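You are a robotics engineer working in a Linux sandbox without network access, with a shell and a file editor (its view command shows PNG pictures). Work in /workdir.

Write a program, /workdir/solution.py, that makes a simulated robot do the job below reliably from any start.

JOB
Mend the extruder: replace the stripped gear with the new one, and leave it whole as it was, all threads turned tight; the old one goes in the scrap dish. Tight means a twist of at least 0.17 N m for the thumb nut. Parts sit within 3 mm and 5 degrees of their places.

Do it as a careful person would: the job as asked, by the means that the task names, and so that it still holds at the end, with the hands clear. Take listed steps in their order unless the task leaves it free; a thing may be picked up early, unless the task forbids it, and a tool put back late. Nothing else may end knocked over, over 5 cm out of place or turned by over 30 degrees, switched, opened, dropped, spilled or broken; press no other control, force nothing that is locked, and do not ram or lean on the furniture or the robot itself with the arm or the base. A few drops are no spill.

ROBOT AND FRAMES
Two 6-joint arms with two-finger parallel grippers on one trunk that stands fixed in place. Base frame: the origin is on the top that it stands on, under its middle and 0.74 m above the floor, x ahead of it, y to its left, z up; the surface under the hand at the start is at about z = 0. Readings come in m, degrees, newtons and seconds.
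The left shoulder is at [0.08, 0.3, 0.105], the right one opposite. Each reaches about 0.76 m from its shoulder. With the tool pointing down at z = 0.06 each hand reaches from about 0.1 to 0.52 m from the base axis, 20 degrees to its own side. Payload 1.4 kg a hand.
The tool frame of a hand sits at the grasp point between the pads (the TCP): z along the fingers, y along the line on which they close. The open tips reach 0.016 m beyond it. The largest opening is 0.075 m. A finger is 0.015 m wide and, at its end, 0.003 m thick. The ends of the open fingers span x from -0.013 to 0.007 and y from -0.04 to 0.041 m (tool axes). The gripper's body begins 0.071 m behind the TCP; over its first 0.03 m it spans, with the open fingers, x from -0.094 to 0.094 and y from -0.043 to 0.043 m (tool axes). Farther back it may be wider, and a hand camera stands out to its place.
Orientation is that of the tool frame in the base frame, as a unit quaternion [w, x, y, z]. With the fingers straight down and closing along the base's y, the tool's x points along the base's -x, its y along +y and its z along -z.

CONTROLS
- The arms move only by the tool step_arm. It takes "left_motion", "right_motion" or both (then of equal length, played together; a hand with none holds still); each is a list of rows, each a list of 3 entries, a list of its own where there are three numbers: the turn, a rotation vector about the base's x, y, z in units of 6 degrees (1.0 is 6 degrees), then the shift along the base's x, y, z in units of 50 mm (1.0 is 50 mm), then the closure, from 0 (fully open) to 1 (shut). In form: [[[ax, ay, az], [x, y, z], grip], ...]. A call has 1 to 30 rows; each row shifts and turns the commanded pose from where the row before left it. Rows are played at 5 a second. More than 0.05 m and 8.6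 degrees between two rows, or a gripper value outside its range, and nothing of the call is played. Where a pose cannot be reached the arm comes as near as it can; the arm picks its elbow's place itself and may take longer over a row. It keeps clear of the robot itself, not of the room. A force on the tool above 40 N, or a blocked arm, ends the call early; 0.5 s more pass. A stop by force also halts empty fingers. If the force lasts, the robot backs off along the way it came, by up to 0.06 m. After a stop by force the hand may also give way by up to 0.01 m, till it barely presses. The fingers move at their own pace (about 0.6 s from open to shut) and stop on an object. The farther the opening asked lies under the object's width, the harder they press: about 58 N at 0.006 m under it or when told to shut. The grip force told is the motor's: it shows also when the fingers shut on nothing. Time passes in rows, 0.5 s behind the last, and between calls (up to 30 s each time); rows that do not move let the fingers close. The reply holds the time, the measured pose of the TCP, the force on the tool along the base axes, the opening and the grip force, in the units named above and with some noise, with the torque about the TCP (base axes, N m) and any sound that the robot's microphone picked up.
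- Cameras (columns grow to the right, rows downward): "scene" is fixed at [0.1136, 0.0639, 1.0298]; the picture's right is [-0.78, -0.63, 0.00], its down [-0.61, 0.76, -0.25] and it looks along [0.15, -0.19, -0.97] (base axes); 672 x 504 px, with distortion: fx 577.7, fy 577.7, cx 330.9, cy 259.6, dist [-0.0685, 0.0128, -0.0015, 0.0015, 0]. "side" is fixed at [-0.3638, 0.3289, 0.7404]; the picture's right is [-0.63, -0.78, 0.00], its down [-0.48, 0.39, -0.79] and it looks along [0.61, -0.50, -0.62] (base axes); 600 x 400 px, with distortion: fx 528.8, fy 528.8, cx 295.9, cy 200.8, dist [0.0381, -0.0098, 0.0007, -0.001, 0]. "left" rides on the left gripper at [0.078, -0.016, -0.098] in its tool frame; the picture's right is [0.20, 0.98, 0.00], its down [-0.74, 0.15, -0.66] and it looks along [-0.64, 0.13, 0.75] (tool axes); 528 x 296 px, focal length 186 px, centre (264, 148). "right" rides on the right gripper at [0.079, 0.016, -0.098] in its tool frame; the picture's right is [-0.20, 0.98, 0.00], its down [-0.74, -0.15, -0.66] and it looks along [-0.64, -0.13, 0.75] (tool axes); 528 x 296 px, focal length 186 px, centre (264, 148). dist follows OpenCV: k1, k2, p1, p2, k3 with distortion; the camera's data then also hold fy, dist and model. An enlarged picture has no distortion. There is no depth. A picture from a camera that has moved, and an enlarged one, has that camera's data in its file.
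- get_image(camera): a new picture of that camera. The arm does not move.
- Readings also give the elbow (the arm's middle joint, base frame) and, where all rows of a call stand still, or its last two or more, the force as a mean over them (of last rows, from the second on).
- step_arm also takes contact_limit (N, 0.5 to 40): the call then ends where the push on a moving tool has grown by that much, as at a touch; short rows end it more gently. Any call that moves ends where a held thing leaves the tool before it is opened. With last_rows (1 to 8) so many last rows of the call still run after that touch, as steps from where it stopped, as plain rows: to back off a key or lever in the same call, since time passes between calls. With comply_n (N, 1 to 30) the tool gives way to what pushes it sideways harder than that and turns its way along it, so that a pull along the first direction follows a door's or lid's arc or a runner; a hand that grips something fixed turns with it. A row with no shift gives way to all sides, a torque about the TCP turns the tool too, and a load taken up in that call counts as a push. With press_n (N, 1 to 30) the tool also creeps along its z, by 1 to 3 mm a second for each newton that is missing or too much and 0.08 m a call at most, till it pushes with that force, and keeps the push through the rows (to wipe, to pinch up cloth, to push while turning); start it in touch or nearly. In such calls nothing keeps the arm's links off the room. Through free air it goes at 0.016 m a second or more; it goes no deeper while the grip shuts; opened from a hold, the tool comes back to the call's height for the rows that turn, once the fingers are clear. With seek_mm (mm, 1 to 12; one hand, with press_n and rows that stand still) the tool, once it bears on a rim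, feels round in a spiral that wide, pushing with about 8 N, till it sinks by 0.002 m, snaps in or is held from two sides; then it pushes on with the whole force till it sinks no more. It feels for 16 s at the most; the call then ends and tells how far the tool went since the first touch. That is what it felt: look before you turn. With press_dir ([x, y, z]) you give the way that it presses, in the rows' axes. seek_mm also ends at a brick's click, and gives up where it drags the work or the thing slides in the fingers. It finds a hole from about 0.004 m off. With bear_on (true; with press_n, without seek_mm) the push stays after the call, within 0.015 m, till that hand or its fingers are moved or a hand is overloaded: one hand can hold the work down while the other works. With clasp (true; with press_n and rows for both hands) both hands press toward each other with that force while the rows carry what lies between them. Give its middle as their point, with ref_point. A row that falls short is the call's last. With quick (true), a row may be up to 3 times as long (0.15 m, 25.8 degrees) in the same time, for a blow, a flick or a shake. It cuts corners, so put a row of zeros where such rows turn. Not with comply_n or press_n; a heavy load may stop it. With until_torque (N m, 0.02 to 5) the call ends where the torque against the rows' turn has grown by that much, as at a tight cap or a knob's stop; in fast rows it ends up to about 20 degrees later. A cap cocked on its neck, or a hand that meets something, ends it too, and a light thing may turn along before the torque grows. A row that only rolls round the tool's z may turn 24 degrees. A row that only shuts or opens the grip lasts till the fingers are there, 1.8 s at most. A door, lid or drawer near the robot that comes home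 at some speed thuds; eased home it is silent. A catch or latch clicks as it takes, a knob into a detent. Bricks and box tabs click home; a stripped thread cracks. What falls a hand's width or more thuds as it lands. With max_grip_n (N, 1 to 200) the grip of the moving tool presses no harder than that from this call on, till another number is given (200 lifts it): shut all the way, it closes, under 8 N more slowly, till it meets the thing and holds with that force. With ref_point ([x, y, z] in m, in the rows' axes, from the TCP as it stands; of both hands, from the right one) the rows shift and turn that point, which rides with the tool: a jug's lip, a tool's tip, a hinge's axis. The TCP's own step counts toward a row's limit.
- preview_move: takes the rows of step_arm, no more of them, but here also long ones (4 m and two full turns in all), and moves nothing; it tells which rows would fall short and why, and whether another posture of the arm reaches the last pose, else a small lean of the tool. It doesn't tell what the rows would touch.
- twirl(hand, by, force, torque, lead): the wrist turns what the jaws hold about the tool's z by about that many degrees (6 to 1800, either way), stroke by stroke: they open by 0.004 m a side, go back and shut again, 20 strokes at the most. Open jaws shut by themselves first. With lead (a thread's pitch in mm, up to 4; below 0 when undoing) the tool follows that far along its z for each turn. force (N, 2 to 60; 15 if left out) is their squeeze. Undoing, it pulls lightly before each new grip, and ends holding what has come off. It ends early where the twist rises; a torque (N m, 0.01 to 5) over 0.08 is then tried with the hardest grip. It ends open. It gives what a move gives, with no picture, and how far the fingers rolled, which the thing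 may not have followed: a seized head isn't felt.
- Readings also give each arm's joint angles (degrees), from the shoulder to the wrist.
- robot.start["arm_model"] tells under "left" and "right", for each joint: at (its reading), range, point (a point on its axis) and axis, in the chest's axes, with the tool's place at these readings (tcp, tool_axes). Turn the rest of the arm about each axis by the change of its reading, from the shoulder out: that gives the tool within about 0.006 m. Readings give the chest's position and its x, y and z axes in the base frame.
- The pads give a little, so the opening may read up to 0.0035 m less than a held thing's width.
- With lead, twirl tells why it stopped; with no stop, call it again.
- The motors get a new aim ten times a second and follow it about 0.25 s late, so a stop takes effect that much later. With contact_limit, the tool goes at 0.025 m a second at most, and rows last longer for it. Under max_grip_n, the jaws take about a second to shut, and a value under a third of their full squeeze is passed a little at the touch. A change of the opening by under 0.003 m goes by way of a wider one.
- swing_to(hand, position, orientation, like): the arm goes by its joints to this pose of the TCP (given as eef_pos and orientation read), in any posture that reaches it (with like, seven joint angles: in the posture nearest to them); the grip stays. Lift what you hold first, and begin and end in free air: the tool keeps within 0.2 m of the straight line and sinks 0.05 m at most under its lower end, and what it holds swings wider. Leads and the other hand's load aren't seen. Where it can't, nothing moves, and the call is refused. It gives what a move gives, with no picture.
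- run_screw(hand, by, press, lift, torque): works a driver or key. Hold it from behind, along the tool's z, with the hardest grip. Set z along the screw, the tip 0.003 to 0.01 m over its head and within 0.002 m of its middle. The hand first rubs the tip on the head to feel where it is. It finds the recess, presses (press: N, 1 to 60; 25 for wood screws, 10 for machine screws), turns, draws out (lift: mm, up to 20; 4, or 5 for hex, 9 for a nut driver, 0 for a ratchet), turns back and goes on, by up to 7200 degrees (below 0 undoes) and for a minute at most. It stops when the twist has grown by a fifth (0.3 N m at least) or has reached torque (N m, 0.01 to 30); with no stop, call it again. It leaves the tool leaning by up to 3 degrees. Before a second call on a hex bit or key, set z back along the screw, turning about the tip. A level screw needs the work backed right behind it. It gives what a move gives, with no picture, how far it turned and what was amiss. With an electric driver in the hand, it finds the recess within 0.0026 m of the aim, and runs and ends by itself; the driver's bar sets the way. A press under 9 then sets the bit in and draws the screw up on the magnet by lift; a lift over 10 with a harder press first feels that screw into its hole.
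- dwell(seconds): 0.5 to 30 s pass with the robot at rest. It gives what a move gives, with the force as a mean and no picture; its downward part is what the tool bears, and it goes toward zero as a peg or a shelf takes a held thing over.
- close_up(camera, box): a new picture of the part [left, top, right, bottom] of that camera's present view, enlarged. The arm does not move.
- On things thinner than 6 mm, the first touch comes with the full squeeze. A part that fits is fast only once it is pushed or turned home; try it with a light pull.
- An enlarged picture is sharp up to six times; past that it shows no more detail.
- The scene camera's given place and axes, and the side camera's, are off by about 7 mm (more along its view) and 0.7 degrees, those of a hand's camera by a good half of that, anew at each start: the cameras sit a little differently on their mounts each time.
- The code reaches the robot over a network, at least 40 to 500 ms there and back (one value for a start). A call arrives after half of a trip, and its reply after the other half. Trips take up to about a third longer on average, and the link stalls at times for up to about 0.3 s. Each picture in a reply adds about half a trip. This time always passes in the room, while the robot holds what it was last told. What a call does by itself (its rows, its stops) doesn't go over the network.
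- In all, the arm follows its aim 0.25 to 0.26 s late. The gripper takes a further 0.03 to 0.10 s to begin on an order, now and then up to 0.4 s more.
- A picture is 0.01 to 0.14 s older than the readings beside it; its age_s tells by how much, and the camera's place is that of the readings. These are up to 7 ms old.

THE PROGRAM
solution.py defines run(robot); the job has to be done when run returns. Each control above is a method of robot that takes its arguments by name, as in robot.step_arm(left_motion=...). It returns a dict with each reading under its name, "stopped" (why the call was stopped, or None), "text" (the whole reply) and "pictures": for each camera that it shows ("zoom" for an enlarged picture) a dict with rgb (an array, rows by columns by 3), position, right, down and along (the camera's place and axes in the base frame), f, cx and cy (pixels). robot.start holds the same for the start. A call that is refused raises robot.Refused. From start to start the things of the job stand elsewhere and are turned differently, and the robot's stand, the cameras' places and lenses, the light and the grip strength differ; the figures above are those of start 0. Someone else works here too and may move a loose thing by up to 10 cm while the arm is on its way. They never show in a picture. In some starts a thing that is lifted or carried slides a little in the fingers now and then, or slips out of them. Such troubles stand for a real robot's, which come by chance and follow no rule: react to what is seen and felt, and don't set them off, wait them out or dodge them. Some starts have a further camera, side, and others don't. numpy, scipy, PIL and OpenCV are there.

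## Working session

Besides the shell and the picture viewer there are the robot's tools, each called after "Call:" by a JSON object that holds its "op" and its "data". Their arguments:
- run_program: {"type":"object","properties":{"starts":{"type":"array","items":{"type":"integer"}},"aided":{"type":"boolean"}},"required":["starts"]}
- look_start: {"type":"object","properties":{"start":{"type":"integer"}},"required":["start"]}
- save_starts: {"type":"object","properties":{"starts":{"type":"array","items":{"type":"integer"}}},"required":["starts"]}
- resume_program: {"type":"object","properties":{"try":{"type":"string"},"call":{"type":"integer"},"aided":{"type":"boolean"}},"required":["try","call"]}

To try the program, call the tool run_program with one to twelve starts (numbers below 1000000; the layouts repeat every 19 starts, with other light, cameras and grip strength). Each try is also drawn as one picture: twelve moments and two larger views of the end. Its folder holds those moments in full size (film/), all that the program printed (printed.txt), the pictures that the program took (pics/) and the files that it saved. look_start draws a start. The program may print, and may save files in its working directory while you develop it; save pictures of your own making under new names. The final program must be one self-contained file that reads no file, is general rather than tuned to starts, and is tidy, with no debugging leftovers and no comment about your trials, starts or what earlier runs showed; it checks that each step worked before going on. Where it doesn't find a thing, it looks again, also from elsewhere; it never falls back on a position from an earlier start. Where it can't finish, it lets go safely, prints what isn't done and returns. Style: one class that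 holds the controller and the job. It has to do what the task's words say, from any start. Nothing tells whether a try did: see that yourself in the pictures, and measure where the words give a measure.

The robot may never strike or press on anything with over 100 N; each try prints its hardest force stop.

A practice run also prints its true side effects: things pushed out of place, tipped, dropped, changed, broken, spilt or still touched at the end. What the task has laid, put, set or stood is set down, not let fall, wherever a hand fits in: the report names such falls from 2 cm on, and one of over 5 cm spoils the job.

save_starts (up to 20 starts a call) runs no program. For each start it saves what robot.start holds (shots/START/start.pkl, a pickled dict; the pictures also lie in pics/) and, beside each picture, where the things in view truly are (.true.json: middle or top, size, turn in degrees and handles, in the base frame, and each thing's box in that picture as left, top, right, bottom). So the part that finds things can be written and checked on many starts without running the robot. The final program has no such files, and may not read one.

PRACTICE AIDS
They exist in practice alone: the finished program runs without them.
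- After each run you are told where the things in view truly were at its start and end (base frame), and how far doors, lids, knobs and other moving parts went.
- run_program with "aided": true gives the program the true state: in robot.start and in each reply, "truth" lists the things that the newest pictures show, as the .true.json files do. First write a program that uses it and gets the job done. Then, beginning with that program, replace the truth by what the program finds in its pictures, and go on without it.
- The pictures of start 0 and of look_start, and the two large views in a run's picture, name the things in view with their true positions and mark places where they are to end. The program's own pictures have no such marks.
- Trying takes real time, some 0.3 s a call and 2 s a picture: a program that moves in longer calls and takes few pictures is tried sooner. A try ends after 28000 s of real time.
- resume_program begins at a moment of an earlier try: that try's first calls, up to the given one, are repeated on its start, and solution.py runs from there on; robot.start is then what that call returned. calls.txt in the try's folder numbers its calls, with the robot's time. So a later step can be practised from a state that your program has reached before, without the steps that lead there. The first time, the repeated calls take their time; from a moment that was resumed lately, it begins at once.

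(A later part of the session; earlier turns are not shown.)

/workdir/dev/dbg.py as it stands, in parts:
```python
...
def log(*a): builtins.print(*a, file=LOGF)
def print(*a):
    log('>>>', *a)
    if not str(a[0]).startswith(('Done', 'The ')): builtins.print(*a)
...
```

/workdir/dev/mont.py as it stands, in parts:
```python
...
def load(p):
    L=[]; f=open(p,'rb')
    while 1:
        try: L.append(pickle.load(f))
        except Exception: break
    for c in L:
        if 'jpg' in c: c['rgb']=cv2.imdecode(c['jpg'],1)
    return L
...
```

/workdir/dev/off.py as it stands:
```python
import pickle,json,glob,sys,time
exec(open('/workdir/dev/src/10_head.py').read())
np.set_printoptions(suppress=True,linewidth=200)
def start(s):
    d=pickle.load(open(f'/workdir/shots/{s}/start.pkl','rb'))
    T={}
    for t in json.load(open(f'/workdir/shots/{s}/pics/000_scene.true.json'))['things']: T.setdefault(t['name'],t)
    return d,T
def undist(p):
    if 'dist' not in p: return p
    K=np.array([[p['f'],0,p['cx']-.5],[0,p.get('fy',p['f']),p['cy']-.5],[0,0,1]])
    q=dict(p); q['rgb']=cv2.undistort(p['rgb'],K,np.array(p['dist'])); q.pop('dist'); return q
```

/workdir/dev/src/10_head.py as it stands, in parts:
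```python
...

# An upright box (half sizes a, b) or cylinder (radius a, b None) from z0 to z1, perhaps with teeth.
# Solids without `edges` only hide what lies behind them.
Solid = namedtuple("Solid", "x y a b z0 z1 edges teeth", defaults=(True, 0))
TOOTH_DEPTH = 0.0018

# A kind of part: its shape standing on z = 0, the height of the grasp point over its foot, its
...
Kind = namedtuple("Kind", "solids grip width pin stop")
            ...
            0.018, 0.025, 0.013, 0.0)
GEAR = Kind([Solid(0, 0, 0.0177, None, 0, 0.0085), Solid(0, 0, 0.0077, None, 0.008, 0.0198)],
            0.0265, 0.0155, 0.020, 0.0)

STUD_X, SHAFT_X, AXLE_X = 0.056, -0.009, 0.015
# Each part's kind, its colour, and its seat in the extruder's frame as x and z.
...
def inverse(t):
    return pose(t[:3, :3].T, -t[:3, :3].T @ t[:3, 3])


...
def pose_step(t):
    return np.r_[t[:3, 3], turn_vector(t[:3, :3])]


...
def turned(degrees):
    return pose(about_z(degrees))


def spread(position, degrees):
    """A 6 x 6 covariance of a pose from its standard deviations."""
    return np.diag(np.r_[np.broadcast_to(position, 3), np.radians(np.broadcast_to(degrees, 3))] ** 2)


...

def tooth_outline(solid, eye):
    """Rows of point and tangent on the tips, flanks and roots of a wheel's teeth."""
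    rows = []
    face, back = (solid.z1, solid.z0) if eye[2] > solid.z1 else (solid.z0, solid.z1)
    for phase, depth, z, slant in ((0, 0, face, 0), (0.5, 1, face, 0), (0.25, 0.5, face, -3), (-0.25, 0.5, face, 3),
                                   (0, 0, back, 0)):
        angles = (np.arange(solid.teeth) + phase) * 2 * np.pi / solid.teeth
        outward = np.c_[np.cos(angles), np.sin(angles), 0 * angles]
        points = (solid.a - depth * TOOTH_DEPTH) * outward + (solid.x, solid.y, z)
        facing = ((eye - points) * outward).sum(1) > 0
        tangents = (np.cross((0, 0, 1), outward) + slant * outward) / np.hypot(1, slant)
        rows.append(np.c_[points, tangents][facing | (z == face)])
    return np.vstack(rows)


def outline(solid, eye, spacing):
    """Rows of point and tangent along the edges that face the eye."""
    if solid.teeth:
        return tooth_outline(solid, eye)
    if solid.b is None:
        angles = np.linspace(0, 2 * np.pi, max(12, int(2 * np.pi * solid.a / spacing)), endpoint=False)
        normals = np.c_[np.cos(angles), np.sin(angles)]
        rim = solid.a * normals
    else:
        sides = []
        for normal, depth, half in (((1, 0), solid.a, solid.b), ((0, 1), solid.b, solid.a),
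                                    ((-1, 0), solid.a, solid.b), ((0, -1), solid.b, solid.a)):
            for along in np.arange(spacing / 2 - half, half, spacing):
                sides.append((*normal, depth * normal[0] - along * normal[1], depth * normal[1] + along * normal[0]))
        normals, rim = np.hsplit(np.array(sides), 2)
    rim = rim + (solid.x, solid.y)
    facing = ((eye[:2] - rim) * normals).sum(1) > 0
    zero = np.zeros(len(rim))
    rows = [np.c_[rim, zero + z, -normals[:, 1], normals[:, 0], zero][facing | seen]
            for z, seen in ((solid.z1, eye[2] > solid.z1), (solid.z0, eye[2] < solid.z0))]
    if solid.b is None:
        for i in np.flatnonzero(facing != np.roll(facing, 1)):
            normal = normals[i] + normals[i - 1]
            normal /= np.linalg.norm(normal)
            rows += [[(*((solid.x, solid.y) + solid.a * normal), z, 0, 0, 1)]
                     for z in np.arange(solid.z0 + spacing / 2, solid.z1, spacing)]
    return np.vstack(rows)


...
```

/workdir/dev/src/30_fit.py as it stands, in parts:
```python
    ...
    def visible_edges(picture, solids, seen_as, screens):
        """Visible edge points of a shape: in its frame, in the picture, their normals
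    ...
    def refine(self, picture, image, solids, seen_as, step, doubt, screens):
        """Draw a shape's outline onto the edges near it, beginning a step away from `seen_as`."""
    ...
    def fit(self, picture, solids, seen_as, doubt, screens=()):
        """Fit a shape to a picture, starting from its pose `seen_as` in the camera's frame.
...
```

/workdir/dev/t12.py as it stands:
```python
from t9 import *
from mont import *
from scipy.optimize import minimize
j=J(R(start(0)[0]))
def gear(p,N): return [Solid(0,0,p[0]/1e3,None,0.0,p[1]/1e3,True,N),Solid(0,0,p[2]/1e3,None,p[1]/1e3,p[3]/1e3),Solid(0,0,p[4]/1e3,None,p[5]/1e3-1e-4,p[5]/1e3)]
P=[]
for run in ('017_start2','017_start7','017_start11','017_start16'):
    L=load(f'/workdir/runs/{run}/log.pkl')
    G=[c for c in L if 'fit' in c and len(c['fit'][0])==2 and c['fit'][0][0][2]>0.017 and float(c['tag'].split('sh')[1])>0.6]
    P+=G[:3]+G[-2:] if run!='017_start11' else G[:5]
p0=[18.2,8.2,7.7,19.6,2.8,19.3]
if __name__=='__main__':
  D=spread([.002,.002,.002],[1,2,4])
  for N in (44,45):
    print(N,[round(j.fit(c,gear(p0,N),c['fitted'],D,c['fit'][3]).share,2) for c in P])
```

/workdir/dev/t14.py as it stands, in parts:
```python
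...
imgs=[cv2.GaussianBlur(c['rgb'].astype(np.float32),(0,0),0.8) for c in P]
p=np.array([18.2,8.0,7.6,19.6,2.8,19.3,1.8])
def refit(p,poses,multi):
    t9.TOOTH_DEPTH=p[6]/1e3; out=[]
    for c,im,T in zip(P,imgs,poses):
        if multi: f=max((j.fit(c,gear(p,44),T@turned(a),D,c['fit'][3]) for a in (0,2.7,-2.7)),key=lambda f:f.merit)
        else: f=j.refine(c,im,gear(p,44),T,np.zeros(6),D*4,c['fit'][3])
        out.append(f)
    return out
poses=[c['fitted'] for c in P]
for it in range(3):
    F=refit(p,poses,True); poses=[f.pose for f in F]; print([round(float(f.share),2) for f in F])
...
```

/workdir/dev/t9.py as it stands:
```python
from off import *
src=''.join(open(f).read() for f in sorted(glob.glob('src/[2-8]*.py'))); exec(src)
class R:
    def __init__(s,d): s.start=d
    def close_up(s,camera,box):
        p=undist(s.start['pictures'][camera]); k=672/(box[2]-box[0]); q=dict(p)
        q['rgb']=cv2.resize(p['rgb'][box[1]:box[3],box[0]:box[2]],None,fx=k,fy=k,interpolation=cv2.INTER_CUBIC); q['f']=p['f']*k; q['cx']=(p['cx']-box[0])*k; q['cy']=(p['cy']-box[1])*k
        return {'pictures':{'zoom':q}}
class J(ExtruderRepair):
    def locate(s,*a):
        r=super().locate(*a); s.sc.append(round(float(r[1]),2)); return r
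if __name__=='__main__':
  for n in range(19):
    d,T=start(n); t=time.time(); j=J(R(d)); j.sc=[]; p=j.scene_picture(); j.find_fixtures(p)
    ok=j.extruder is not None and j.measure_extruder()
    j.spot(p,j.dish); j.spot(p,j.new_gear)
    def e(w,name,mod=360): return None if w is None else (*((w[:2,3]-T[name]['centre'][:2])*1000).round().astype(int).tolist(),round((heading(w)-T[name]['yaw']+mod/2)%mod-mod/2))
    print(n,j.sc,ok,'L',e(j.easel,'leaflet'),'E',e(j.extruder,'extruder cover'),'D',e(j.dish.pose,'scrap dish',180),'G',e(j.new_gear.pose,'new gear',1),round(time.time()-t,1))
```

View /tmp/a.png

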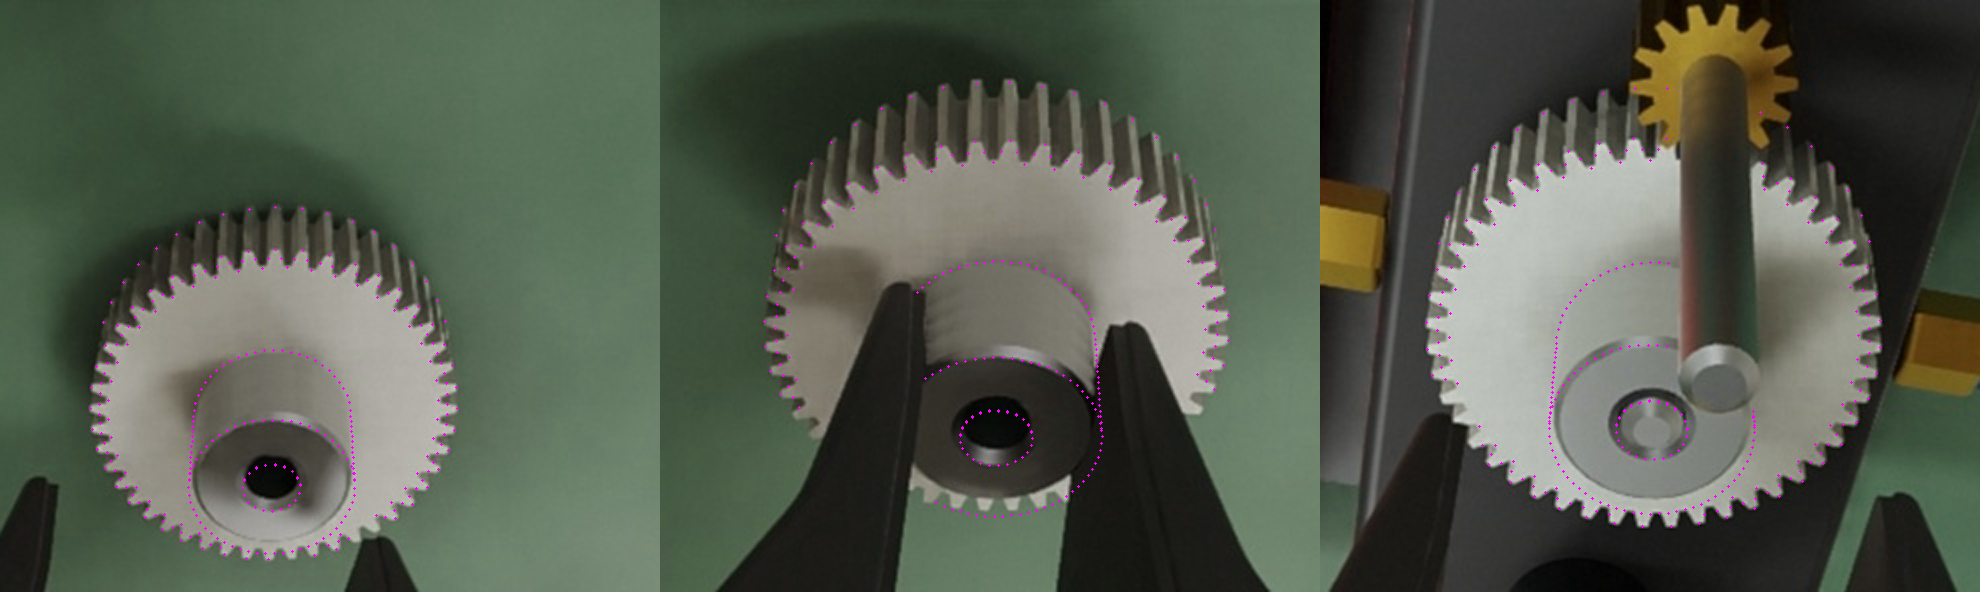

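```bash
cd /workdir/dev; sed -i 's/p=np.array(\[18.2,8.0,7.6,19.6,2.8,19.3,1.8\])/p=np.array([19.2,8.5,8.0,19.5,2.8,19.2,1.8])/; s/gear(p,44)/gear(p,46)/g; s/for it in range(3)/for it in range(2)/' t14.py; cat >> t14.py <<'E'
for c,f in zip(P,F): print(c['tag'],round(float(f.share),2),(pose_step(inverse(c['fit'][1])@f.pose)*[1e3,1e3,1e3,57,57,57]).round(1))
E
export OMP_NUM_THREADS=1; timeout 570 python3 t14.py
```

```text
[0.77, 0.65, 0.7, 0.79, 0.76, 0.75, 0.78, 0.86, 0.75, 0.94, 0.76, 0.78, 0.86, 0.9, 0.91, 0.8, 0.8, 0.82, 0.86, 0.91]
[19.2   8.9   7.96 19.28  2.77 18.96  1.8 ] 0.77
[19.2   8.94  7.95 19.23  2.75 18.93  1.8 ] 0.774
[0.76, 0.72, 0.75, 0.9, 0.84, 0.78, 0.83, 0.87, 0.94, 0.96, 0.8, 0.82, 0.86, 0.91, 0.91, 0.83, 0.84, 0.84, 0.97, 0.91]
[19.2   8.91  7.95 19.19  2.74 18.9   1.8 ] 0.775
[19.2   8.89  7.95 19.16  2.74 18.87  1.8 ] 0.776
[0.77, 0.73, 0.76, 0.9, 0.84, 0.79, 0.83, 0.87, 0.94, 0.96, 0.8, 0.82, 0.86, 0.9, 0.91, 0.83, 0.84, 0.84, 0.97, 0.91]
#217 n2 sh0.69 0.77 [-0.  -0.2  0.6  0.2 -0.2  0.3]
#241 n2 sh0.68 0.73 [-1.4 -0.4  1.6 -0.2 -0.8 -5.5]
#245 n2 sh0.67 0.76 [-1.  -0.2  1.2  0.1 -1.8 -5.5]
#316 n2 sh0.62 0.9 [-0.6 -0.2  1.7  0.5 -2.6 -0.4]
#343 n2 sh0.63 0.84 [-0.  -0.2  0.6 -0.1 -0.3 -0.5]
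#201 n2 sh0.65 0.79 [ 0.1 -0.1  0.7 -0.2 -0.1 -7.7]
#206 n2 sh0.71 0.83 [-0.1  0.   0.2  0.1 -1.4  0.1]
#214 n2 sh0.64 0.87 [-1.7  1.4  3.4 -0.1 -0.7  0.3]
#409 n2 sh0.63 0.94 [ 6.6  1.5 -8.6  0.2 -0.5  1.4]
#422 n2 sh0.71 0.96 [10.4 -3.7  0.4  0.4 -0.3  6.3]
#202 n2 sh0.69 0.8 [ 0.  -0.1  0.3  0.2 -0.2  0.1]
#207 n2 sh0.75 0.82 [-0.4 -0.1  0.8  0.  -1.6  0.1]
#220 n2 sh0.69 0.86 [-1.1  0.3 -0.3  0.1 -0.3  0.1]
#232 n2 sh0.63 0.9 [ 1.9 -1.5  0.9 -0.4 -0.3 -5.3]
#234 n2 sh0.69 0.91 [ 0.5 -0.5  1.  -0.3 -0.2  2.5]
#271 n2 sh0.67 0.83 [ 0.5 -0.2  0.5  0.1 -0.2 -7.4]
#276 n2 sh0.70 0.84 [-0.4 -0.   0.6  0.2 -1.3  0.4]
#287 n2 sh0.66 0.84 [-0.5  1.1  2.3 -0.2 -0.8  0.4]
#316 n2 sh0.67 0.97 [-0.8 -0.2  1.6  0.2 -1.9 -7.2]
#340 n2 sh0.66 0.91 [-0.   0.1  0.7 -0.1 -0.4  7.9]
```

View /tmp/a.png

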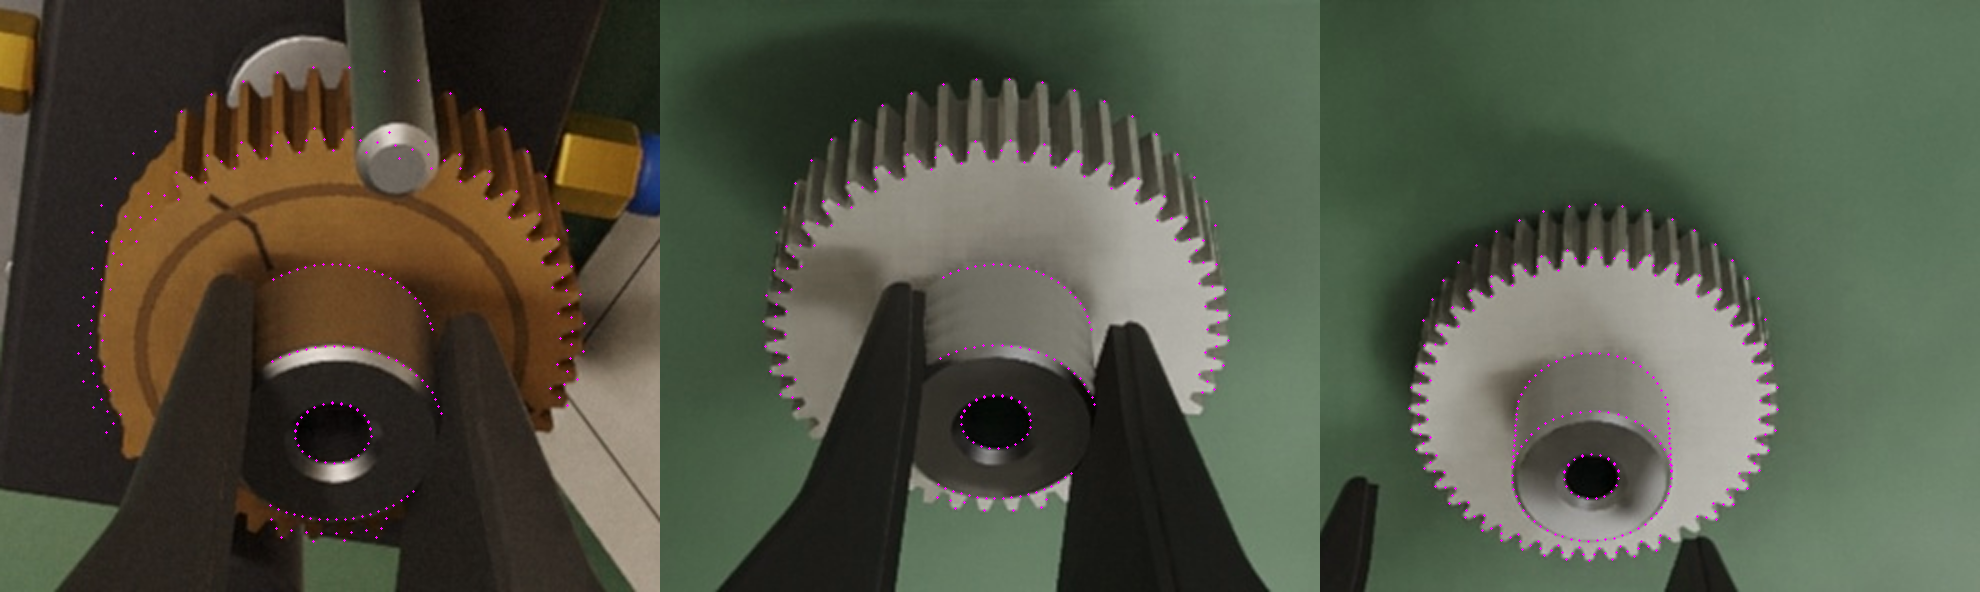

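```bash
cd /workdir/dev; python3 - <<'E'
p='src/10_head.py'; s=open(p).read()
a=s.index('GEAR = Kind('); b=s.index('STUD_X, SHAFT_X')
s=s[:a]+'''GEAR = Kind([Solid(0, 0, 0.0192, None, 0.0006, 0.0095, teeth=46), Solid(0, 0, 0.00795, None, 0.0095, 0.0198),
             Solid(0, 0, 0.00274, None, 0.0194, 0.0195)], 0.027, 0.0155, 0.020, 0.0)

'''+s[b:]
open(p,'w').write(s)
E
cat > t16.py <<'E'
from t9 import *
from mont import *
L=load('/workdir/runs/017_start2/log.pkl')
K=[c for c in L if 'fit' in c and len(c['fit'][0])==2 and c['fit'][0][0][2]<0.017]
def dr(c):
    im=cv2.resize(c['rgb'][:,114:414,::-1],None,fx=2,fy=2,interpolation=cv2.INTER_CUBIC)
    for u in c['edges']: cv2.circle(im,(int((u[0]-114)*2+1),int(u[1]*2+1)),1,(255,0,255),-1)
    return im
a=np.hstack([dr(K[i]) for i in (0,2,-1)])
b=np.hstack([cv2.resize(L[i]['rgb'][:,:,::-1],(600,450)) for i in (0,1,2)])
cv2.imwrite('/tmp/a.png',np.vstack([a,b]))
E
python3 t16.py; grep -v -e TRUE -e '  \. ' ../runs/017_start2/log.txt | head -22 | cut -c1-100
```

```text
CKPT 0
#0 0s go_round left [262.7 354.3 160. ]
#1 2s go_round right [ 262.7 -354.5  160. ]
#3 5s   locate[0] 0.58 (array([317. , 136.7]), -15)
#3 5s   locate[0] 0.29 (array([397.6, 315. ]), 69)
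#3 5s go_round left [241.8 404.9 160. ]
#4 7s go_round right [ 241.8 -405.1  160. ]
#6 9s   locate[1] 0.74 (array([415.3, 230.9]), -105)
#6 9s   locate[1] 0.80 (array([227.7, 131.1]), 92)
#7 9s   fit[2] n21 sh1.00 e1089 [-0.4 -2.3  6.7] [-0.   0.1 -1.1] 0.8s
#7 9s   locate[1] 0.84 (array([ 240.2, -171.4]), -89)
#7 9s   locate[1] 0.96 (array([108.7, -20.1]), -47)
#7 9s calibrate left
#7 9s  go_round right [ 262.7 -354.5  160. ]
#8 13s  go_round left [262.7 354.3 160. ]
#10 15s  tips[3] left False [0. 0. 0.]
#10 15s  go_round left [262.7 354.3 140. ]
#12 18s  tips[4] left False [0. 0. 0.]
#12 18s  go_round left [262.7 354.3 120. ]
#14 23s  tips[5] left False [0. 0. 0.]
#14 23s  go_round left [262.7 354.3 100. ]
#16 27s  tips[6] left True [ 2.1 -3.5 -1.1]
```

View /tmp/a.png

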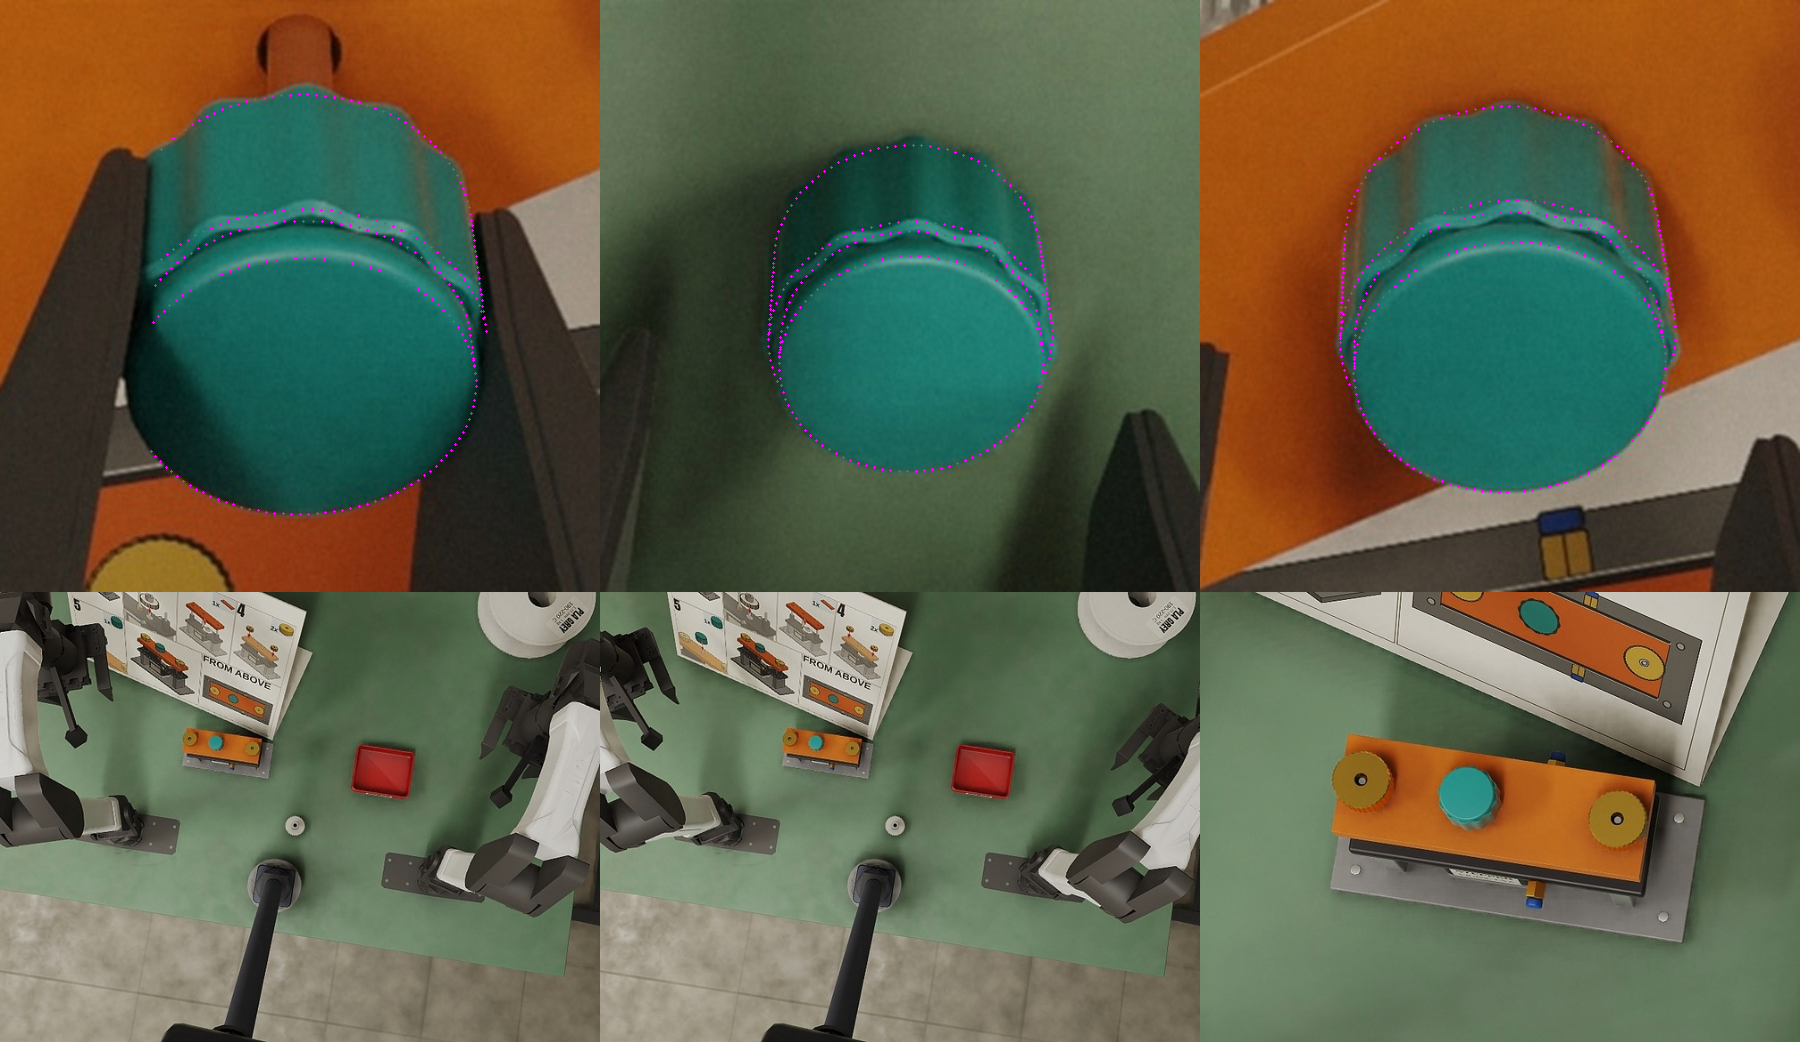

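```bash
cd /workdir/dev; python3 - <<'E'
p='src/10_head.py'; s=open(p).read()
s=s.replace('''# An upright box (half sizes a, b) or cylinder (radius a, b None) from z0 to z1, perhaps with teeth.
# Solids without `edges` only hide what lies behind them.
Solid = namedtuple("Solid", "x y a b z0 z1 edges teeth", defaults=(True, 0))
TOOTH_DEPTH = 0.0018
''','''# An upright box (half sizes a, b) or cylinder (radius a, b None) from z0 to z1, perhaps with
# some teeth of some depth. Solids without `edges` only hide what lies behind them.
Solid = namedtuple("Solid", "x y a b z0 z1 edges teeth depth", defaults=(True, 0, 0))
''')
s=s.replace("teeth=46)","teeth=46, depth=0.0018)").replace('''depth=0.0018), Solid(0, 0, 0.00795, None, 0.0095, 0.0198),
             Solid(0, 0, 0.00274, None, 0.0194, 0.0195)], 0.027''','''depth=0.0018),
             Solid(0, 0, 0.00795, None, 0.0095, 0.0198), Solid(0, 0, 0.00274, None, 0.0194, 0.0195)],
            0.027''')
a=s.index('def tooth_outline'); b=s.index('def outline(')
s=s[:a]+'''def tooth_outline(solid, eye, spacing):
    """Rows of point and tangent along the wavy rims of a toothed cylinder."""
    count = 4 * solid.teeth * max(1, round(np.pi * solid.a / solid.teeth / spacing / 2))
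    angles = np.arange(count) * 2 * np.pi / count
    outward = np.c_[np.cos(angles), np.sin(angles), 0 * angles]
    sunk = solid.depth * (1 - np.cos(solid.teeth * angles)) / 2
    slant = solid.depth * solid.teeth * np.sin(solid.teeth * angles) / 2 / solid.a
    tangents = (np.cross((0, 0, 1), outward) - slant[:, None] * outward) / np.hypot(1, slant)[:, None]
    rim = (solid.a - sunk)[:, None] * outward + (solid.x, solid.y, 0)
    facing = (((eye - rim) * outward).sum(1) > 0) & (np.abs(slant) < 1) & (sunk < 0.0015)
    return np.vstack([np.c_[rim + (0, 0, z), tangents][facing | seen]
                      for z, seen in ((solid.z1, eye[2] > solid.z1), (solid.z0, eye[2] < solid.z0))])


'''+s[b:]
s=s.replace("return tooth_outline(solid, eye)","return tooth_outline(solid, eye, spacing)")
open(p,'w').write(s)
E
cat > t17.py <<'E'
from t9 import *
from mont import *
j=J(R(start(0)[0]))
P=[]
for run in ('017_start2','017_start7','017_start11','017_start16','017_start0'):
    L=load(f'/workdir/runs/{run}/log.pkl')
    G=[c for c in L if 'fit' in c and len(c['fit'][0])==2 and c['fit'][0][0][2]<0.017]
    P+=[G[0],G[2]]+(G[-2:] if run=='017_start2' else [])
def knob(p,N=12): return [Solid(0,0,p[0]/1e3,None,0.0007,p[1]/1e3,True,N,p[2]/1e3),Solid(0,0,p[3]/1e3,None,p[1]/1e3+p[5]/1e3,p[4]/1e3)]
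p=np.array([13,13.6,0.9,11.5,17.2,0])
D=spread([.0015,.0015,.0015],[.7,1,10])
imgs=[cv2.GaussianBlur(c['rgb'].astype(np.float32),(0,0),0.8) for c in P]
def refit(p,poses,multi,N=12):
    return [max((j.fit(c,knob(p,N),T@turned(a),D,c['fit'][3]) for a in (0,15)),key=lambda f:f.merit) if multi else j.refine(c,im,knob(p,N),T,np.zeros(6),D*4,c['fit'][3]) for c,im,T in zip(P,imgs,poses)]
poses=[c['fitted'] for c in P]
for N in (10,11,12,13,14): print(N,np.mean([f.merit for f in refit(p,poses[:4],True,N)]).round(3))
for it in range(2):
    F=refit(p,poses,True); poses=[f.pose for f in F]
    for sweep in range(3):
      for k in range(1,5):
        ds=np.array([-.3,-.15,0,.15,.3]); m=[np.mean([f.merit for f in refit(p+d*np.eye(6)[k],poses,False)]) for d in ds]
        q=np.polyfit(ds,m,2); p[k]+=np.clip(-q[1]/2/q[0],-.3,.3) if q[0]<0 else ds[np.argmax(m)]
    print(p.round(2),round(max(m),3),flush=True)
F=refit(p,poses,True)
for c,f in zip(P,F): print(c['tag'],round(float(f.share),2),(pose_step(inverse(c['fit'][1])@f.pose)*[1e3,1e3,1e3,57,57,57]).round(1))
def dr(c,f):
    im=cv2.resize(c['rgb'][:,114:414,::-1],None,fx=2,fy=2,interpolation=cv2.INTER_CUBIC)
    for u in j.visible_edges(c,knob(p),f.pose,c['fit'][3])[0]: cv2.circle(im,(int((u[0]-114)*2+1),int(u[1]*2+1)),1,(255,0,255),-1)
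    return im
L=load('/workdir/runs/017_start2/log.pkl')
cv2.imwrite('/tmp/a.png',np.vstack([np.hstack([dr(P[i],F[i]) for i in (0,1,3)]),np.hstack([cv2.resize(L[i]['rgb'][:,:,::-1],(600,336)) for i in (3,4,5)])]))
E
export OMP_NUM_THREADS=1; timeout 570 python3 t17.py
```

```text
10 0.658
11 0.683
12 0.744
13 0.695
14 0.653
[13.   14.1   0.76 11.66 17.37  0.  ] 0.786
[13.   14.33  0.77 11.64 17.59  0.  ] 0.795
#36 n2 sh0.74 0.89 [ 0.1 -0.1 -0.5 -0.1  0.6  9.4]
#48 n2 sh0.72 0.85 [-0.6 -0.1  1.  -0.6  1.   9.7]
#612 n2 sh0.74 0.9 [ 0.3  0.1 -0.7  0.3 -1.2  9.8]
#621 n2 sh0.78 0.92 [ 0.2  0.1 -0.5 -0.7 -0.1 -0.1]
#25 n2 sh0.71 0.88 [ 0.4 -0.1 -0.8 -0.6  0.6 19.9]
#38 n2 sh0.72 0.77 [ -1.9  -0.4   1.6   0.1   0.9 -10.1]
#27 n2 sh0.73 0.9 [ 0.9  0.  -1.2 -0.1  0.5 -0.4]
#39 n2 sh0.77 0.92 [-0.1 -0.2  0.9 -0.5  0.4 -0.7]
#27 n2 sh0.69 0.88 [ 0.5  0.  -0.9 -0.2  0.5 20.2]
#42 n2 sh0.76 0.91 [-0.3  1.4 -1.7  0.3  0.9 20.2]
#26 n2 sh0.69 0.88 [ 0.5 -0.  -0.9 -0.4  0.4 -0.1]
#38 n2 sh0.78 0.92 [-0.3  0.2  0.8  0.1  0.6 31.4]
```

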